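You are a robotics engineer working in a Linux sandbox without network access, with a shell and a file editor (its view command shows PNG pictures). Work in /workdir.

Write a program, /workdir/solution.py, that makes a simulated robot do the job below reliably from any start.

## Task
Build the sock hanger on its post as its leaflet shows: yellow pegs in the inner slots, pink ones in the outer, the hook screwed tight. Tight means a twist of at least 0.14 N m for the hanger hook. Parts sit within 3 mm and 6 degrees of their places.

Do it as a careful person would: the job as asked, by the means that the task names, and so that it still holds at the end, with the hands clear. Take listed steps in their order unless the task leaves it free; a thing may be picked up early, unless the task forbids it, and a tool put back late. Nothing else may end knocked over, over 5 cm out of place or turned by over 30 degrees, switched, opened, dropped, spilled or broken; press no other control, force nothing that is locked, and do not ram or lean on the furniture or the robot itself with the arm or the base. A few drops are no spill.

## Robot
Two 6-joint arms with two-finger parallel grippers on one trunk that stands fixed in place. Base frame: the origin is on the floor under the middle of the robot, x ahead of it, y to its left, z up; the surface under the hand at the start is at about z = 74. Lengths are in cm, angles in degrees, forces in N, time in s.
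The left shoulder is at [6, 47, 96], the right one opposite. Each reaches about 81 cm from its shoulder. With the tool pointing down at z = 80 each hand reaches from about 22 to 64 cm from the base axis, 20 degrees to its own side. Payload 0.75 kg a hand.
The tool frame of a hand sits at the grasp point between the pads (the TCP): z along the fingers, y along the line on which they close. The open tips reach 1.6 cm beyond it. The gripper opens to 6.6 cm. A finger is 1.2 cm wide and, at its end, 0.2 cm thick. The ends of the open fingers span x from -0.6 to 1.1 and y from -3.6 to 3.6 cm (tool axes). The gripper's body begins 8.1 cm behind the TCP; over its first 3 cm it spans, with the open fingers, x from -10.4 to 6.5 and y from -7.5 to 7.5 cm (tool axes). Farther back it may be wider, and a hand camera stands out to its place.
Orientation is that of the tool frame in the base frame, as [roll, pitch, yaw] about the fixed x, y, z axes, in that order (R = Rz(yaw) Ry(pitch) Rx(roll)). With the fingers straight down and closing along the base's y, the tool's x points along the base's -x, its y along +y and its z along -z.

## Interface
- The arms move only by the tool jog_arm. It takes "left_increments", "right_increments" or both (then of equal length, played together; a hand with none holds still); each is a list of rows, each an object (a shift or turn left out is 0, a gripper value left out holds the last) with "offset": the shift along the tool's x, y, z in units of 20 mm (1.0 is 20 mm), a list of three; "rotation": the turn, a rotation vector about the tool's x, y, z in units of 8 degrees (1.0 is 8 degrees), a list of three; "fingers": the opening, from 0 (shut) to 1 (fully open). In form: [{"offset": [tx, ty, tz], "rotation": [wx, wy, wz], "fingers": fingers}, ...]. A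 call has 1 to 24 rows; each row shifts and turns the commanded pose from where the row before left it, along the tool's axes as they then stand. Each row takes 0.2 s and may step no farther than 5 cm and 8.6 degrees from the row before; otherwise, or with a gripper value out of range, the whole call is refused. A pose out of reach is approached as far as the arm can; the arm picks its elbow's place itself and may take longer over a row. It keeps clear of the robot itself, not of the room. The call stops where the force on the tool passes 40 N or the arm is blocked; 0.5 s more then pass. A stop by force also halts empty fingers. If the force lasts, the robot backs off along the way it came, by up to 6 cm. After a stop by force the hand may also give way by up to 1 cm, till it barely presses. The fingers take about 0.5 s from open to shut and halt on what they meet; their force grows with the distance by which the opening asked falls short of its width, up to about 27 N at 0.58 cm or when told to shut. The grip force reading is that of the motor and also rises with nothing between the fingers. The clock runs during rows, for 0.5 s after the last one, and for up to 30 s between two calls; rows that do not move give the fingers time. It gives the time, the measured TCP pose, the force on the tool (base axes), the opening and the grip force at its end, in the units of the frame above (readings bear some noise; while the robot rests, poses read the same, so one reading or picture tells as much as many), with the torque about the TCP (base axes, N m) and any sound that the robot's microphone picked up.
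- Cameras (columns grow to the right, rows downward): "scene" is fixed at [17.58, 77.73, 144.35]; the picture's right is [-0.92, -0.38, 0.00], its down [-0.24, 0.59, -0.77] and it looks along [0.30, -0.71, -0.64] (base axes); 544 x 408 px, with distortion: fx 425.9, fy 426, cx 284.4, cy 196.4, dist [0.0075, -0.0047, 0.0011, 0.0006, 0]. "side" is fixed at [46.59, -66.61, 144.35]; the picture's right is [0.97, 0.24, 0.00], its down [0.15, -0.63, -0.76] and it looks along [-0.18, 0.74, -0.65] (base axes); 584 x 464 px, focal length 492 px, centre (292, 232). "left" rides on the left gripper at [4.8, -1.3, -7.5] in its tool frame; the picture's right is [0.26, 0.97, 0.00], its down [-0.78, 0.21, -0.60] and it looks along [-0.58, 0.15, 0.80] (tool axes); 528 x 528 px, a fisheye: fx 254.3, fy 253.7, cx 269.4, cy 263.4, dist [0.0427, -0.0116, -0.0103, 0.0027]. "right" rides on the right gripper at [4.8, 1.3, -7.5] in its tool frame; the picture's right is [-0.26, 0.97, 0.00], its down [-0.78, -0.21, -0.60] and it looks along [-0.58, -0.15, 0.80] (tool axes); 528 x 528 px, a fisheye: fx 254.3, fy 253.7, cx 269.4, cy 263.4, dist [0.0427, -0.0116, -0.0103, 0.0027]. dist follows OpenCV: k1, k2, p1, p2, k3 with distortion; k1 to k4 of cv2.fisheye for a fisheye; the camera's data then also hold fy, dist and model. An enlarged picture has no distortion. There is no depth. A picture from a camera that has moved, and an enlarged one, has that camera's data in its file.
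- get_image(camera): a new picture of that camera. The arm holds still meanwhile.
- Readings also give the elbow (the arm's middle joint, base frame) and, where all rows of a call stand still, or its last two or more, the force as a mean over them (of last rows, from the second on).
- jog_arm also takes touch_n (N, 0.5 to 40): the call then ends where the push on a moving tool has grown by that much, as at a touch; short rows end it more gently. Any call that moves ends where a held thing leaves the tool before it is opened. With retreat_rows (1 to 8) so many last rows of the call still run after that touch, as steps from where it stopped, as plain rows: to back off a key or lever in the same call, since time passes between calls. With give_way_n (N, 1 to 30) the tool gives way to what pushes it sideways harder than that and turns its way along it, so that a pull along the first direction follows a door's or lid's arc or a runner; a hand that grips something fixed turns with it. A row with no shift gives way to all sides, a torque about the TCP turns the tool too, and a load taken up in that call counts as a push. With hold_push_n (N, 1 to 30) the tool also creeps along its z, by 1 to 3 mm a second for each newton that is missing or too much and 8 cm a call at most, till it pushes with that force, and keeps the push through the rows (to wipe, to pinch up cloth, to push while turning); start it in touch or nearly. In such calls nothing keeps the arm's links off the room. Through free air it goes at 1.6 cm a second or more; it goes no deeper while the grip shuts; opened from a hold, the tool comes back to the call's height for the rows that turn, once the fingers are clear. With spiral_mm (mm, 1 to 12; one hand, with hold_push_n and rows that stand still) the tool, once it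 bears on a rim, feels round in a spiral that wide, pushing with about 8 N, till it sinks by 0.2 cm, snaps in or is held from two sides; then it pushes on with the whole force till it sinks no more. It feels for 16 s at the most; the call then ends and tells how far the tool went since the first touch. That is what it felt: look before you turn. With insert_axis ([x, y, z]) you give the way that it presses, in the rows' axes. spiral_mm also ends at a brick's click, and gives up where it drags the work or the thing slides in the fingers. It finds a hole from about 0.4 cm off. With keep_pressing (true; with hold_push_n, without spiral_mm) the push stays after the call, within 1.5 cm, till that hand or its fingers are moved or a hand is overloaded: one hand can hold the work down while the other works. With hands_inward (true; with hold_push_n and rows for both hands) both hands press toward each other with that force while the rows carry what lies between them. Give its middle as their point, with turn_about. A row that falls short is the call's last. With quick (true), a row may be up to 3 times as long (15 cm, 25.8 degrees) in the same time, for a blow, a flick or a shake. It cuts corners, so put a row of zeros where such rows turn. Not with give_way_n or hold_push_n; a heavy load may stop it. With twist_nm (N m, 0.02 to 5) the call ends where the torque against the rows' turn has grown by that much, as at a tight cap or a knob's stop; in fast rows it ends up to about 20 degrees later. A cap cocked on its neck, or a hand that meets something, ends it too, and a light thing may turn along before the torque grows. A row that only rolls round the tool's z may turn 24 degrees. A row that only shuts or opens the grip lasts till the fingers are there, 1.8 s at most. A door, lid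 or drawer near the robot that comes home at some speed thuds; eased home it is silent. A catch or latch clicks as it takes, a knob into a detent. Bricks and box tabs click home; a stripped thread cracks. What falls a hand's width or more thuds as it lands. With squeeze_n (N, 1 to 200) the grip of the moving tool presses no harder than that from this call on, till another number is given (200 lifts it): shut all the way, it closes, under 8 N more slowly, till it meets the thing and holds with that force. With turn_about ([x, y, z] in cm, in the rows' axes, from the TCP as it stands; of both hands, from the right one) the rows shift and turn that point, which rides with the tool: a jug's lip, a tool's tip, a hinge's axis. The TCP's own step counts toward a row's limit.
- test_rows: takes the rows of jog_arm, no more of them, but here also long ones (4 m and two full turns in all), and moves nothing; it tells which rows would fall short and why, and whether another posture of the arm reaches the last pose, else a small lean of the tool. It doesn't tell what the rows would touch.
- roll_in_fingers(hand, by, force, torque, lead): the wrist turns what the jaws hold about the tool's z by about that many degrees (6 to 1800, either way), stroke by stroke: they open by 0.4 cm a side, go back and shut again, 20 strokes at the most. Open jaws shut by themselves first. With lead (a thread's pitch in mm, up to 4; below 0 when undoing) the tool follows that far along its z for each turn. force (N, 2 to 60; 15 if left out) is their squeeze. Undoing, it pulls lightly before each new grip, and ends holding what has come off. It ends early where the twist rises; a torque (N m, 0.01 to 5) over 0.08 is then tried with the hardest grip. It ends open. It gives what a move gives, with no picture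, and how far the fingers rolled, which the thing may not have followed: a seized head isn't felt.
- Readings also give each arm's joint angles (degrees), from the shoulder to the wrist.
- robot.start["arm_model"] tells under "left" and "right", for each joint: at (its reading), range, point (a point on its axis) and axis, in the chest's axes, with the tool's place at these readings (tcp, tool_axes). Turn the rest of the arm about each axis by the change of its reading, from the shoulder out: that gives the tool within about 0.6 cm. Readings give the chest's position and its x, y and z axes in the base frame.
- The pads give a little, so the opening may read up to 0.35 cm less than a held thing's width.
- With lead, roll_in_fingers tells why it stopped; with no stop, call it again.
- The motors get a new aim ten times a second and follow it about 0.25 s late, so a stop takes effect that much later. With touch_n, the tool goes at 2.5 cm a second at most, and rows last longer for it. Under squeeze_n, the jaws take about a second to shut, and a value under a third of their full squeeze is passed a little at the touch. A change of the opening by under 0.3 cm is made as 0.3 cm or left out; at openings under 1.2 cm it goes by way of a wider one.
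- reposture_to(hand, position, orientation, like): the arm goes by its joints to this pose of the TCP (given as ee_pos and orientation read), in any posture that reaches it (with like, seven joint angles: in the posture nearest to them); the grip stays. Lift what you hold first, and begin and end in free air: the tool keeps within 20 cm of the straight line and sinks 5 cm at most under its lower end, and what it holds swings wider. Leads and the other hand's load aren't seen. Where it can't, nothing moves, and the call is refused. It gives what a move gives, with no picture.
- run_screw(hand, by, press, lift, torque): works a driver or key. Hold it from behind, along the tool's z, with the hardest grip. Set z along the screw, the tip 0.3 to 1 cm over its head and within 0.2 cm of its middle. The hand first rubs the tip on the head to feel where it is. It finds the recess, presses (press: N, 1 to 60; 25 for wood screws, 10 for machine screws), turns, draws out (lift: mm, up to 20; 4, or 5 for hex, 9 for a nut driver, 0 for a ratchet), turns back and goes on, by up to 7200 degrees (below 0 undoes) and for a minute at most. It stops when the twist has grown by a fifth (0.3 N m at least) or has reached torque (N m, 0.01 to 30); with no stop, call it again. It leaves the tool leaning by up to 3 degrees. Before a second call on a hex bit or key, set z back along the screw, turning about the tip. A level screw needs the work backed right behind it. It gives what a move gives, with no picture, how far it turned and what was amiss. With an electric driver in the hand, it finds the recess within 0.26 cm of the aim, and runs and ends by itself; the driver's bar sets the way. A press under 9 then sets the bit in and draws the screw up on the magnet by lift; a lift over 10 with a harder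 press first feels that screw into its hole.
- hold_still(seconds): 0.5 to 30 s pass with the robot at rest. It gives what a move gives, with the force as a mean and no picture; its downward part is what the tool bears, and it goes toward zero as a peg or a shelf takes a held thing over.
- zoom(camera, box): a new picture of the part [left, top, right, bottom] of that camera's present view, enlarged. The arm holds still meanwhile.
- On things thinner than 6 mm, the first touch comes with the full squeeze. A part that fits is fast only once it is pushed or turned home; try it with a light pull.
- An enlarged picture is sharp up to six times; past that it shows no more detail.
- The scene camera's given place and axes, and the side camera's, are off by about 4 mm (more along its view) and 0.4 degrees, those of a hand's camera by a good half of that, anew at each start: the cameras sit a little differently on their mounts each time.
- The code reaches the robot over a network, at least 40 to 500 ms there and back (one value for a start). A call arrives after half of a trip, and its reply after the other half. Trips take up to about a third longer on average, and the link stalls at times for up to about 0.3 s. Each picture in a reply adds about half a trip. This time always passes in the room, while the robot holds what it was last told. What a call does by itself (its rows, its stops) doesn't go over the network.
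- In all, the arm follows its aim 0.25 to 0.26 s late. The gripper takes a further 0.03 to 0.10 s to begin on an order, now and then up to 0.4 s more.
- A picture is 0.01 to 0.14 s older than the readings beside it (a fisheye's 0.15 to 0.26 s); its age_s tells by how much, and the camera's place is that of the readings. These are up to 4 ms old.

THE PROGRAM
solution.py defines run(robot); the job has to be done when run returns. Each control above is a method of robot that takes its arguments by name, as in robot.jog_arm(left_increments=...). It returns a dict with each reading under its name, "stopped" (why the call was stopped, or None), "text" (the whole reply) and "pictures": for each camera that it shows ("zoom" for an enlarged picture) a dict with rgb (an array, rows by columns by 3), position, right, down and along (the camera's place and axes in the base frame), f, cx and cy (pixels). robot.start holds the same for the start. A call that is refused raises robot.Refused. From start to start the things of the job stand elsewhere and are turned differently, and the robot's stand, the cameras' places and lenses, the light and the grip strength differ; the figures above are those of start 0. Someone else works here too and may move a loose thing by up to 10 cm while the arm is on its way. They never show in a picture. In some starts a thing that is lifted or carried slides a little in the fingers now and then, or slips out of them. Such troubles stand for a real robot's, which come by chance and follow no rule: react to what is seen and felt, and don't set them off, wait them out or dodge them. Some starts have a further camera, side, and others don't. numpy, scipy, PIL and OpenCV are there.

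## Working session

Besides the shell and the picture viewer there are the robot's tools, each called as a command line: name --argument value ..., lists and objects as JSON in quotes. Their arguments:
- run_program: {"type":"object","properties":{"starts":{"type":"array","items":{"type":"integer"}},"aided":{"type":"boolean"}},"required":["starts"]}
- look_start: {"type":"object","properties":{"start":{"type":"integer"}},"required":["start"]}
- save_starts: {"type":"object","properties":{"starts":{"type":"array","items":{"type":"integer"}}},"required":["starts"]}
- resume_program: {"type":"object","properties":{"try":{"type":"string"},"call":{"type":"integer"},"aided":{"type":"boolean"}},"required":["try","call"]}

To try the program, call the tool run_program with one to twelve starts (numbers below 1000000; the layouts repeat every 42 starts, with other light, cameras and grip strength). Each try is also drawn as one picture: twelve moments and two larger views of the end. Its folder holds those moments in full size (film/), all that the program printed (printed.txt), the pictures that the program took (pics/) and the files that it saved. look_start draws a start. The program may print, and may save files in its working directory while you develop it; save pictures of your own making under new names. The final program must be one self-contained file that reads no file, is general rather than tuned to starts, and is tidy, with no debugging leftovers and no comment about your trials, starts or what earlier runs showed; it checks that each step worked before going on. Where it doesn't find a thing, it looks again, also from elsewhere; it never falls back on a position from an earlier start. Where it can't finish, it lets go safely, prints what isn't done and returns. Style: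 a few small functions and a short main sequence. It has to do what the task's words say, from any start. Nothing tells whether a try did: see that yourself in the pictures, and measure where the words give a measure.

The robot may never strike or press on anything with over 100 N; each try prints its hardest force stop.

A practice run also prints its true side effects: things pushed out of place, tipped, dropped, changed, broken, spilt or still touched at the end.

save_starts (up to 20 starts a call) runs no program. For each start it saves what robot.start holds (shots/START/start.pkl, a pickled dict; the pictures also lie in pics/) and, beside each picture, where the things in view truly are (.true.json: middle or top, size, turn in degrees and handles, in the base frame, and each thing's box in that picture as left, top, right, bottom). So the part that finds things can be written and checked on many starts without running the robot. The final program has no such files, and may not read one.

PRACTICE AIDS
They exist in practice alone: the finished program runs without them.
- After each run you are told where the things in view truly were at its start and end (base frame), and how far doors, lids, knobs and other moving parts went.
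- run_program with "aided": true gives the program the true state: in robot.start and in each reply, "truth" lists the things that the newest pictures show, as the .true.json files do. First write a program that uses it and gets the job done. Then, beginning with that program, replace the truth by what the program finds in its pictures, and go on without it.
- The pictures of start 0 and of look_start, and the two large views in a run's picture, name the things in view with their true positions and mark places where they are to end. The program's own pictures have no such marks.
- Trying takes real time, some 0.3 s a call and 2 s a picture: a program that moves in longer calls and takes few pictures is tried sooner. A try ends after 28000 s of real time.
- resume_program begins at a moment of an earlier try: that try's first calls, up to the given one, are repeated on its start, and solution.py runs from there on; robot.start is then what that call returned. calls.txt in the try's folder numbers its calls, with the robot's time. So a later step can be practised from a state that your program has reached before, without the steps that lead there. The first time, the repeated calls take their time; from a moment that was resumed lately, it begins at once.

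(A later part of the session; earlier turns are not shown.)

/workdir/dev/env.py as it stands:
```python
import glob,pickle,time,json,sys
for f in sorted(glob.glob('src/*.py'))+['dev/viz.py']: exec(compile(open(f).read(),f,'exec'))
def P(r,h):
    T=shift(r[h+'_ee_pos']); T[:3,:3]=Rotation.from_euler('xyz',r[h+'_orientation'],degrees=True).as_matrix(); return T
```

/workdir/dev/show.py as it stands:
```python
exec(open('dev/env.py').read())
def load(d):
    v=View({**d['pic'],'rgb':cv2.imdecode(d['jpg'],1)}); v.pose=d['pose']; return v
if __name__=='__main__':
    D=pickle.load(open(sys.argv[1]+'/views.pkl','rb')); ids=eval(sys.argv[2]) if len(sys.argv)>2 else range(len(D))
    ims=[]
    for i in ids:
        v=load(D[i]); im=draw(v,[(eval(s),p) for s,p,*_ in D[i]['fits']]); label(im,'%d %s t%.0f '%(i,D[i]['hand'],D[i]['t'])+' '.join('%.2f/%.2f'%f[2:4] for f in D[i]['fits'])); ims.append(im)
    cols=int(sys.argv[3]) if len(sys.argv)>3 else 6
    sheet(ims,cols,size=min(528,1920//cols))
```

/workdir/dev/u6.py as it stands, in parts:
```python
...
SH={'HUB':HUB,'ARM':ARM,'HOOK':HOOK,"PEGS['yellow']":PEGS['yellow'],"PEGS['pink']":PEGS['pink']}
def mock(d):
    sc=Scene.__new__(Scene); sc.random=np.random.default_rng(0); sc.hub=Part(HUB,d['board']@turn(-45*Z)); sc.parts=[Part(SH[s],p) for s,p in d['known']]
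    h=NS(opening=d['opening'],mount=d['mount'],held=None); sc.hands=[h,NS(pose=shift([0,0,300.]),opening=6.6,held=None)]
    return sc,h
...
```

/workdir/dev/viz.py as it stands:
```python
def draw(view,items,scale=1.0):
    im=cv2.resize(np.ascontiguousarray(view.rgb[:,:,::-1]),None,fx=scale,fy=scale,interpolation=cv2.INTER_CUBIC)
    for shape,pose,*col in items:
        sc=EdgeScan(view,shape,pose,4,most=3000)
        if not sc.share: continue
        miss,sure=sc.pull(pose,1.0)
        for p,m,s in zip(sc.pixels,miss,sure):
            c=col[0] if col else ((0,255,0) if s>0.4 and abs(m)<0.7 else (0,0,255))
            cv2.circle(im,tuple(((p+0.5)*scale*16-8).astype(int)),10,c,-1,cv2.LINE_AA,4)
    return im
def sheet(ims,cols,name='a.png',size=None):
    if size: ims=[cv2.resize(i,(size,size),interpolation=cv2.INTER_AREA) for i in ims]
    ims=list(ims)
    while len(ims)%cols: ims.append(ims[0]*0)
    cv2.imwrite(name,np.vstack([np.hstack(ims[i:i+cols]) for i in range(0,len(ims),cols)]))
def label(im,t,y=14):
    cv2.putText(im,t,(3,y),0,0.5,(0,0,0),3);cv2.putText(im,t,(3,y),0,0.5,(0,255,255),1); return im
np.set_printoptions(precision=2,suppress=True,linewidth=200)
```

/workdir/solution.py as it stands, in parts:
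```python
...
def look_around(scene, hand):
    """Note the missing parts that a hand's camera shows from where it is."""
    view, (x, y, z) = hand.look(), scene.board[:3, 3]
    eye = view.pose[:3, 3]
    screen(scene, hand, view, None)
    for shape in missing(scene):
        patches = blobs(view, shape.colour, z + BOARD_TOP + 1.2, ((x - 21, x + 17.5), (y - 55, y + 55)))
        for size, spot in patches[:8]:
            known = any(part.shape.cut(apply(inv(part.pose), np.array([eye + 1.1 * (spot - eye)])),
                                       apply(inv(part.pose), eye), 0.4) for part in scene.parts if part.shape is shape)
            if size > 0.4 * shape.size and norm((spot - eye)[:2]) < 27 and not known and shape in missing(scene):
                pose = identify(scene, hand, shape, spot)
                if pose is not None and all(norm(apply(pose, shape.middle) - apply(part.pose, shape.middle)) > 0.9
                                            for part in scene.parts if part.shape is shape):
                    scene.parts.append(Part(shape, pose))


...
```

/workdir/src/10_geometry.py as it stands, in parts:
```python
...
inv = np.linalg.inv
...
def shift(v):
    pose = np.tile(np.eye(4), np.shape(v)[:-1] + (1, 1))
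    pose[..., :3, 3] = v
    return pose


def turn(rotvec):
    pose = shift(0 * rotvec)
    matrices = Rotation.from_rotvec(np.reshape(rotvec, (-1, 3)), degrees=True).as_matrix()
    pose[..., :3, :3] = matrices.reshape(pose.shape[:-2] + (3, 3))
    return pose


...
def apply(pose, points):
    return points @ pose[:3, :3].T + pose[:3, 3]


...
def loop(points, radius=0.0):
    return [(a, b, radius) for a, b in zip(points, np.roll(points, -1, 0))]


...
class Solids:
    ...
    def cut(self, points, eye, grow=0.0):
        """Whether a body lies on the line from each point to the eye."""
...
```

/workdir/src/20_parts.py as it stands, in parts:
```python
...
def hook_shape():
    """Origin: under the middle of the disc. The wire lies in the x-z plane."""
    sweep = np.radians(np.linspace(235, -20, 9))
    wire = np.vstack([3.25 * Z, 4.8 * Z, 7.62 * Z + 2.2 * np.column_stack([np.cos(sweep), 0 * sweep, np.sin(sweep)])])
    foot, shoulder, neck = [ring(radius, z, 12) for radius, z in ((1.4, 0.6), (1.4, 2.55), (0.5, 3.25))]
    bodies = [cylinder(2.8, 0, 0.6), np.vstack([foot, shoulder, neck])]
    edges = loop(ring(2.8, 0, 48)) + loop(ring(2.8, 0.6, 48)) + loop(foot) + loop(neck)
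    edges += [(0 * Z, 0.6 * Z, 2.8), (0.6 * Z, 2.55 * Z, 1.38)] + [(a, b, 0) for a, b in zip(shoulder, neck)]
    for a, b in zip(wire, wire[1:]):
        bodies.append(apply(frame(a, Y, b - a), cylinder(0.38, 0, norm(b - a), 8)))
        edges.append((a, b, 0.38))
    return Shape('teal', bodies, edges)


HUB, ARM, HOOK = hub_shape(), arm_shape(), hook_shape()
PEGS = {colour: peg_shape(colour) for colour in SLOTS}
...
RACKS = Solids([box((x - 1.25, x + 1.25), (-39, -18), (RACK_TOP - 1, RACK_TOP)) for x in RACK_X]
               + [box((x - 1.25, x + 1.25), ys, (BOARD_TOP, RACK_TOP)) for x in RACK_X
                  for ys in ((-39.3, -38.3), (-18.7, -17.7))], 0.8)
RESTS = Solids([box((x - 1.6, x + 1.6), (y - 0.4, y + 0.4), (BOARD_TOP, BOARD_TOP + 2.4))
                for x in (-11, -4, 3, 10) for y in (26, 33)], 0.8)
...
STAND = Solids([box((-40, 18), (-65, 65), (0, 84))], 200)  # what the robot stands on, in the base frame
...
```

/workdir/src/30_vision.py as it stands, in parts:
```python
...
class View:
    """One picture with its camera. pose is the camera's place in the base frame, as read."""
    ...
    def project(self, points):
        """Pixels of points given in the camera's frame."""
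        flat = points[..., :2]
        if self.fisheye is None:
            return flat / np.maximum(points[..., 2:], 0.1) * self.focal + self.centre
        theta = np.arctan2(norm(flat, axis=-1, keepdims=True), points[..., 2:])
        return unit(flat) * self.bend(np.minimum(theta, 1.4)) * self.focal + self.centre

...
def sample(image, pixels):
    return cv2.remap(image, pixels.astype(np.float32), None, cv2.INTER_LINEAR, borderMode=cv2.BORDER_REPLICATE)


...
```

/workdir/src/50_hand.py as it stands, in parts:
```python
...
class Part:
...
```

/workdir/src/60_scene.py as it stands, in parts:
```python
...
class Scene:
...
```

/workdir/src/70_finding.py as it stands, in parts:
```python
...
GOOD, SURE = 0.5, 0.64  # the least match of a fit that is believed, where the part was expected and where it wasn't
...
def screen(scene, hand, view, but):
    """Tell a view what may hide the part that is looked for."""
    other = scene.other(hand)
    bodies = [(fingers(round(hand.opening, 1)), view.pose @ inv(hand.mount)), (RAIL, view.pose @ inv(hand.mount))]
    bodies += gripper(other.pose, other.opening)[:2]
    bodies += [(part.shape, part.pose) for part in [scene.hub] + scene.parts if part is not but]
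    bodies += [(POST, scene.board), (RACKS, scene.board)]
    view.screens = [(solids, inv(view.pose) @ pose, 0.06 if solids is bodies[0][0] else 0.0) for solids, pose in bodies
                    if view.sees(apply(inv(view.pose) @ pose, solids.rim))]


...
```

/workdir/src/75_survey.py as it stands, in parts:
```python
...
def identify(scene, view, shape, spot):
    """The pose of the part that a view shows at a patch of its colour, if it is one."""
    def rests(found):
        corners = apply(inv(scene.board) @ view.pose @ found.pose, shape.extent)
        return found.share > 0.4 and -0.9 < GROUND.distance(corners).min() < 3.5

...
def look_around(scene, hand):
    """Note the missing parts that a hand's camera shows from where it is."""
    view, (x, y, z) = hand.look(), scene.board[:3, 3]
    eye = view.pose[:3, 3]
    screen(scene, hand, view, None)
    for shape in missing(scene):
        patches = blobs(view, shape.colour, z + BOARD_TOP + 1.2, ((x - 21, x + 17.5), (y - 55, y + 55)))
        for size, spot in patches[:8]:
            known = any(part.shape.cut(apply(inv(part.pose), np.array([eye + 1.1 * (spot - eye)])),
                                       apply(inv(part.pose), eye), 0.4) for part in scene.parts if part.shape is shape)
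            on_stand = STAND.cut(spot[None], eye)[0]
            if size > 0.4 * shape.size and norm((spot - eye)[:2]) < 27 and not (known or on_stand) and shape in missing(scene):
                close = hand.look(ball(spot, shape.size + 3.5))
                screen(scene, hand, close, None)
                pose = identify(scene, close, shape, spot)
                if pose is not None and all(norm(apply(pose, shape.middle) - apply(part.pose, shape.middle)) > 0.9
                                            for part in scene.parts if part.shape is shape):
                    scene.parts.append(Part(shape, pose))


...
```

View /workdir/a.png

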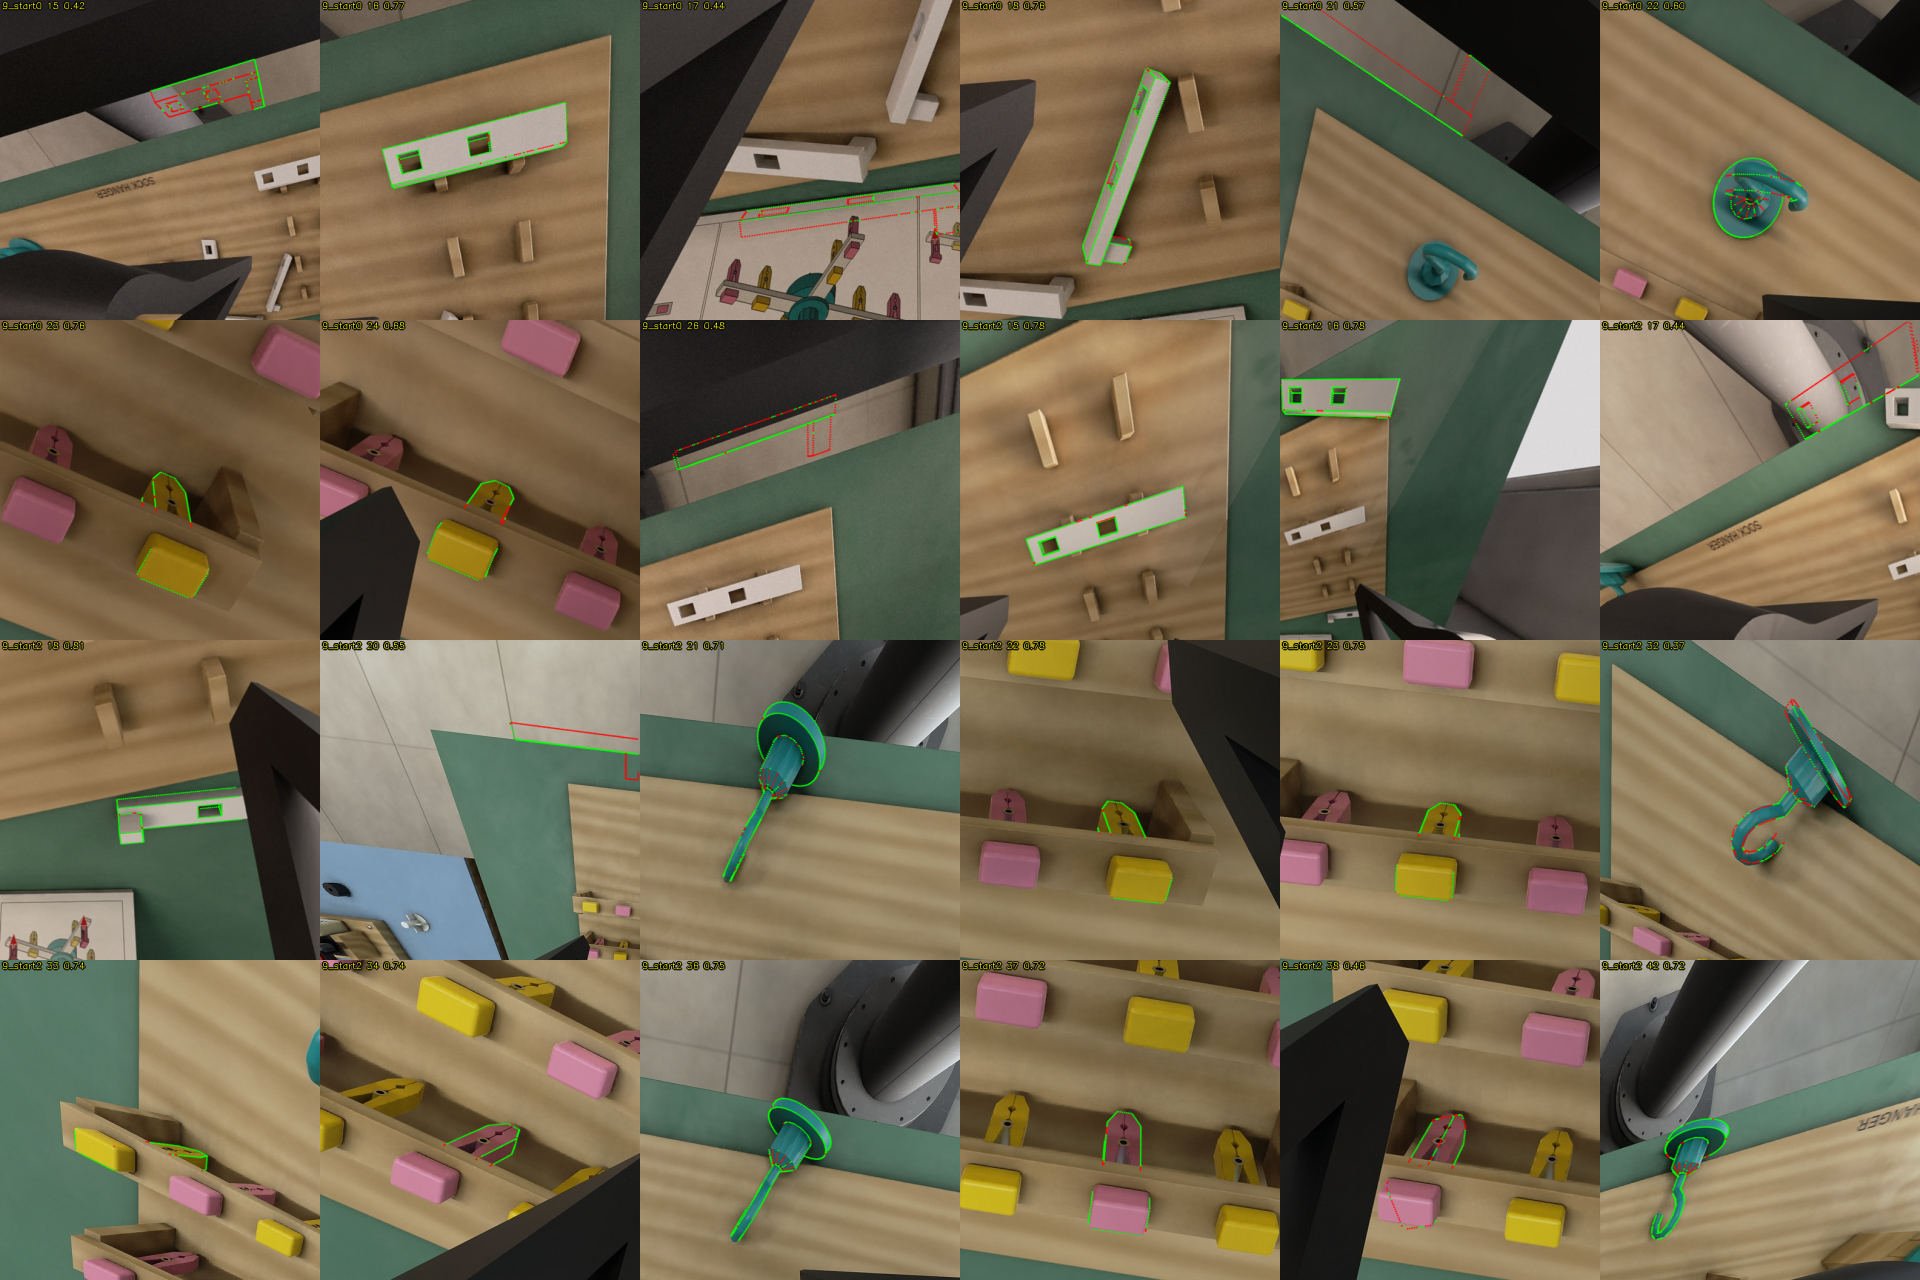

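```bash
cd /workdir && python - <<'E'
p='/workdir/src/70_finding.py'; s=open(p).read()
s=s.replace("(RACKS, scene.board)]\n    view.screens","(RACKS, shift(-0.7 * Z) @ scene.board)]\n    view.screens")
open(p,'w').write(s)
p='/workdir/src/75_survey.py'; s=open(p).read()
s=s.replace("(x - 21, x + 17.5)","(x - 19, x + 17.5)").replace('''            on_stand = STAND.cut(spot[None], eye)[0]
''','').replace("not (known or on_stand)","not known")
open(p,'w').write(s)
p='/workdir/src/20_parts.py'; s=open(p).read()
s=s.replace(" + loop(foot) + loop(neck)"," + loop(foot)").replace(" + [(a, b, 0) for a, b in zip(shoulder, neck)]","")
open(p,'w').write(s)
E
python dev/u6.py 'runs/019_*' PEG | cut -c1-75;python dev/u6.py 'runs/019_*' HOOK; cat > dev/u7.py <<'E'
exec(open('dev/u6.py').read().split("if __name__")[0])
ims=[]
for run,i in (('019_start4',19),('019_start0',19),('019_start2',15),('019_start0',22)):
    D=pickle.load(open('runs/%s/views.pkl'%run,'rb')); d=D[i]; sc,h=mock(d); v=load(d); shape=SH[d['fits'][0][0]]; screen(sc,h,v,None); SURE=0.3
    T=identify(sc,v,shape,d['spot']); ims.append(draw(v,[(shape,d['fits'][0][1] if T is None else inv(v.pose)@T)]))
# top view of the board from the wide pictures
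def top(run,ids):
    D=pickle.load(open('runs/%s/views.pkl'%run,'rb')); B=[d for d in D if 'board' in d][0]['board']; out=[]
    for i,z,xs,ys in ids:
        v=load(D[i]); x,y=np.meshgrid(np.linspace(*xs,528),np.linspace(*ys,528),indexing='ij')
        im=sample(v.rgb[:,:,::-1].copy(),v.project(apply(inv(v.pose)@B,np.dstack([x,y,0*x+z]))))
        for S in (RESTS,RACKS):
            for b in S.corners:
                lo,hi=b.min(0),b.max(0); f=lambda p:(int((p[1]-ys[0])/(ys[1]-ys[0])*527),int((p[0]-xs[0])/(xs[1]-xs[0])*527)); cv2.rectangle(im,f(lo),f(hi),(0,0,255),1)
        out.append(im)
    return out
ims+=top('019_start0',[(14,-7.1,(-17,17),(12,46)),(20,-3.1,(-13,17),(-44,-14))])+top('019_start2',[(14,-7.1,(-17,17),(12,46)),(19,-3.1,(-13,17),(-44,-14))])
sheet(ims,4,size=480)
E
python dev/u7.py
```

```text
9_start0 23 yellow peg m 0.84 s 0.52 [-0.25  0.31 -0.34] tilt 0 0 0.6s
9_start0 24 yellow peg m 0.73 s 0.71 [-0.37  0.19 -0.  ] tilt 0 0 0.6s
9_start2 22 yellow peg m 0.82 s 0.50 [ 0.28 -0.05 -0.43] tilt 0 0 0.6s
9_start2 23 yellow peg m 0.76 s 0.54 [ 0.28 -0.25 -0.49] tilt 1 0 0.7s
9_start2 33 yellow peg m 0.53 s 0.40 [ 0.8  -1.68 -0.85] tilt 166 0 0.8s
9_start2 34 pink peg m 0.78 s 0.58 [ 0.48 -0.53 -0.61] tilt 2 0 1.6s
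9_start2 37 pink peg m 0.73 s 0.76 [ 0.01 -0.18  0.03] tilt 0 0 1.9s
9_start2 38 pink peg m 0.77 s 0.52 [ 0.5  -0.42 -0.73] tilt 2 0 1.6s
9_start4 22 yellow peg m 0.85 s 0.52 [-0.08 -0.45 -0.52] tilt 0 0 0.6s
9_start4 23 yellow peg m 0.80 s 0.53 [-0.05 -0.67 -0.65] tilt 1 0 0.6s
9_start4 31 yellow peg m 0.40 s 0.61 [-0.43 -0.55  0.08] tilt 5 0 0.7s
9_start0 22 hook m 0.76 s 1.00 [-0.41  0.04 -0.02] tilt 1 0 1.6s
9_start2 21 none
9_start2 32 hook m 0.81 s 0.95 [ 0.   -0.13 -0.01] tilt 85 85 1.7s
9_start2 36 hook m 0.75 s 0.96 [-0.01 -0.1   0.11] tilt 85 85 1.7s
9_start2 42 hook m 0.80 s 1.00 [-0.06 -0.13  0.11] tilt 84 85 1.6s
9_start4 21 noneTraceback (most recent call last):
  File "/workdir/dev/u7.py", line 1, in <module>
    exec(open('dev/u6.py').read().split("if __name__")[0])
    ~~~~^^^^^^^^^^^^^^^^^^^^^^^^^^^^^^^^^^^^^^^^^^^^^^^^^^
  File "<string>", line 1
    exec(open('dev/show.py').read().split("
                                          ^
SyntaxError: unterminated string literal (detected at line 1)
```

View /workdir/a.png

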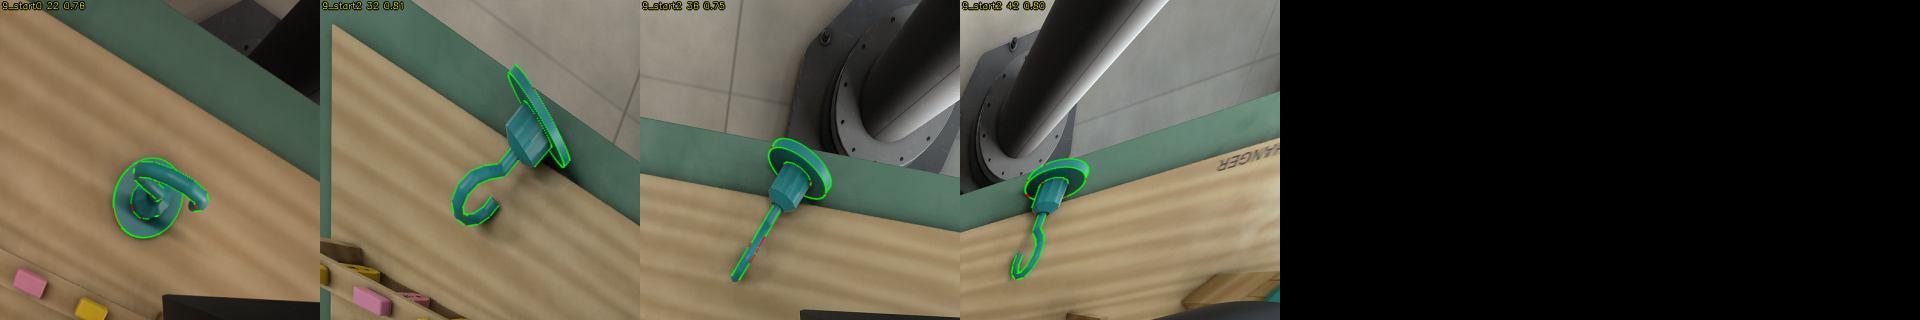

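```bash
cd /workdir && sed -i 's/-0.9 < GROUND.distance(corners).min() < 3.5/-1.45 < GROUND.distance(corners).min() < 3.0/' src/75_survey.py && cat > dev/lib.py <<'E'
exec(open('dev/env.py').read())
from types import SimpleNamespace as NS
def load(d):
    v=View({**d['pic'],'rgb':cv2.imdecode(d['jpg'],1)}); v.pose=d['pose']; return v
SH={'HUB':HUB,'ARM':ARM,'HOOK':HOOK,"PEGS['yellow']":PEGS['yellow'],"PEGS['pink']":PEGS['pink']}
def mock(d):
    sc=Scene.__new__(Scene); sc.random=np.random.default_rng(0); sc.hub=Part(HUB,d['board']@turn(-45*Z)); sc.parts=[Part(SH[s],p) for s,p in d['known']]
    h=NS(opening=d['opening'],mount=d['mount'],held=None); sc.hands=[h,NS(pose=shift([0,0,300.]),opening=6.6,held=None)]
    return sc,h
E
sed -i '1s/.*/exec(open("dev\/lib.py").read())/' dev/u7.py; python dev/u7.py; python dev/u6.py 'runs/019_*' HOOK; python dev/u7.py
```

```text
9_start0 22 hook m 0.76 s 1.00 [-0.41  0.04 -0.02] tilt 1 0 1.7s
9_start2 21 none
9_start2 32 hook m 0.81 s 0.95 [ 0.   -0.13 -0.01] tilt 85 85 1.5s
9_start2 36 hook m 0.75 s 0.96 [-0.01 -0.1   0.11] tilt 85 85 1.5s
9_start2 42 hook m 0.80 s 1.00 [-0.06 -0.13  0.11] tilt 84 85 1.5s
9_start4 21 none
```

View /workdir/a.png

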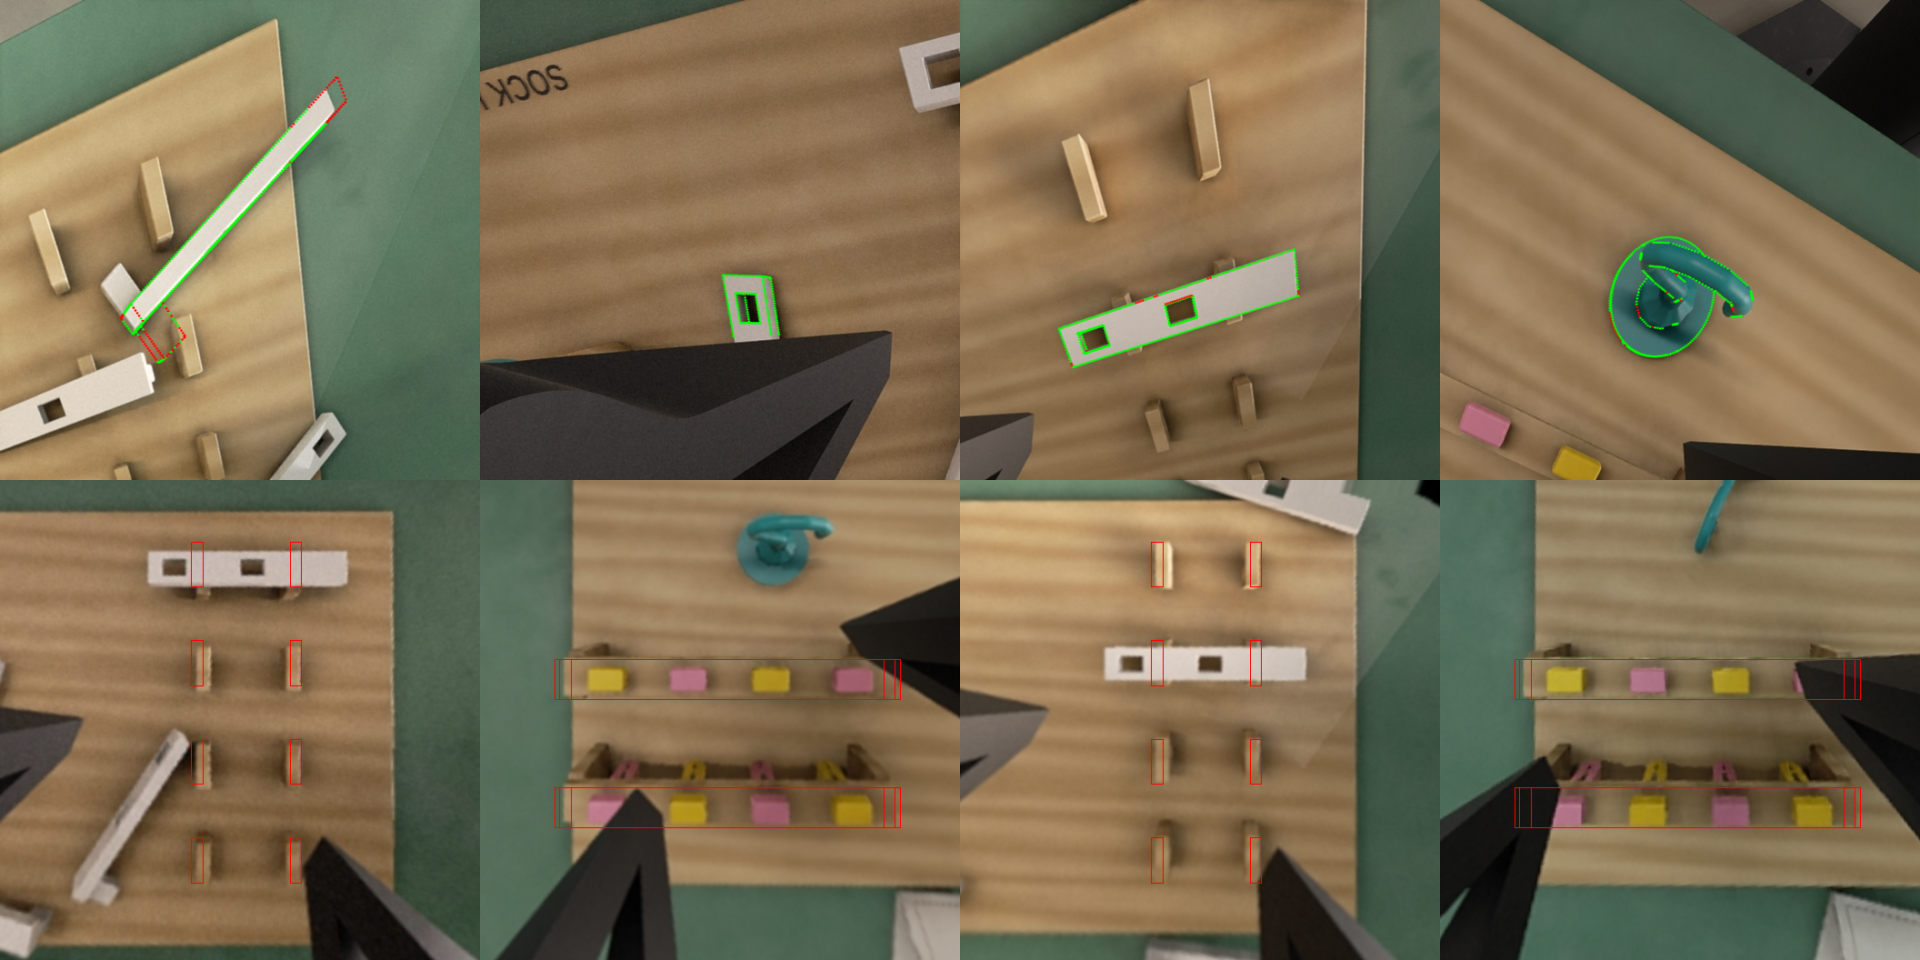

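```bash
cd /workdir && ls && wc -l src/*.py
```

```text
a.png
b.png
build.py
dev
mont.py
pics
runs
shots
solution.py
src
start0
summ.py
  169 src/10_geometry.py
   98 src/20_parts.py
  194 src/30_vision.py
   37 src/40_kinematics.py
  127 src/50_hand.py
   68 src/60_scene.py
  151 src/70_finding.py
   75 src/75_survey.py
   70 src/80_planning.py
  104 src/85_skills.py
 1093 total
```

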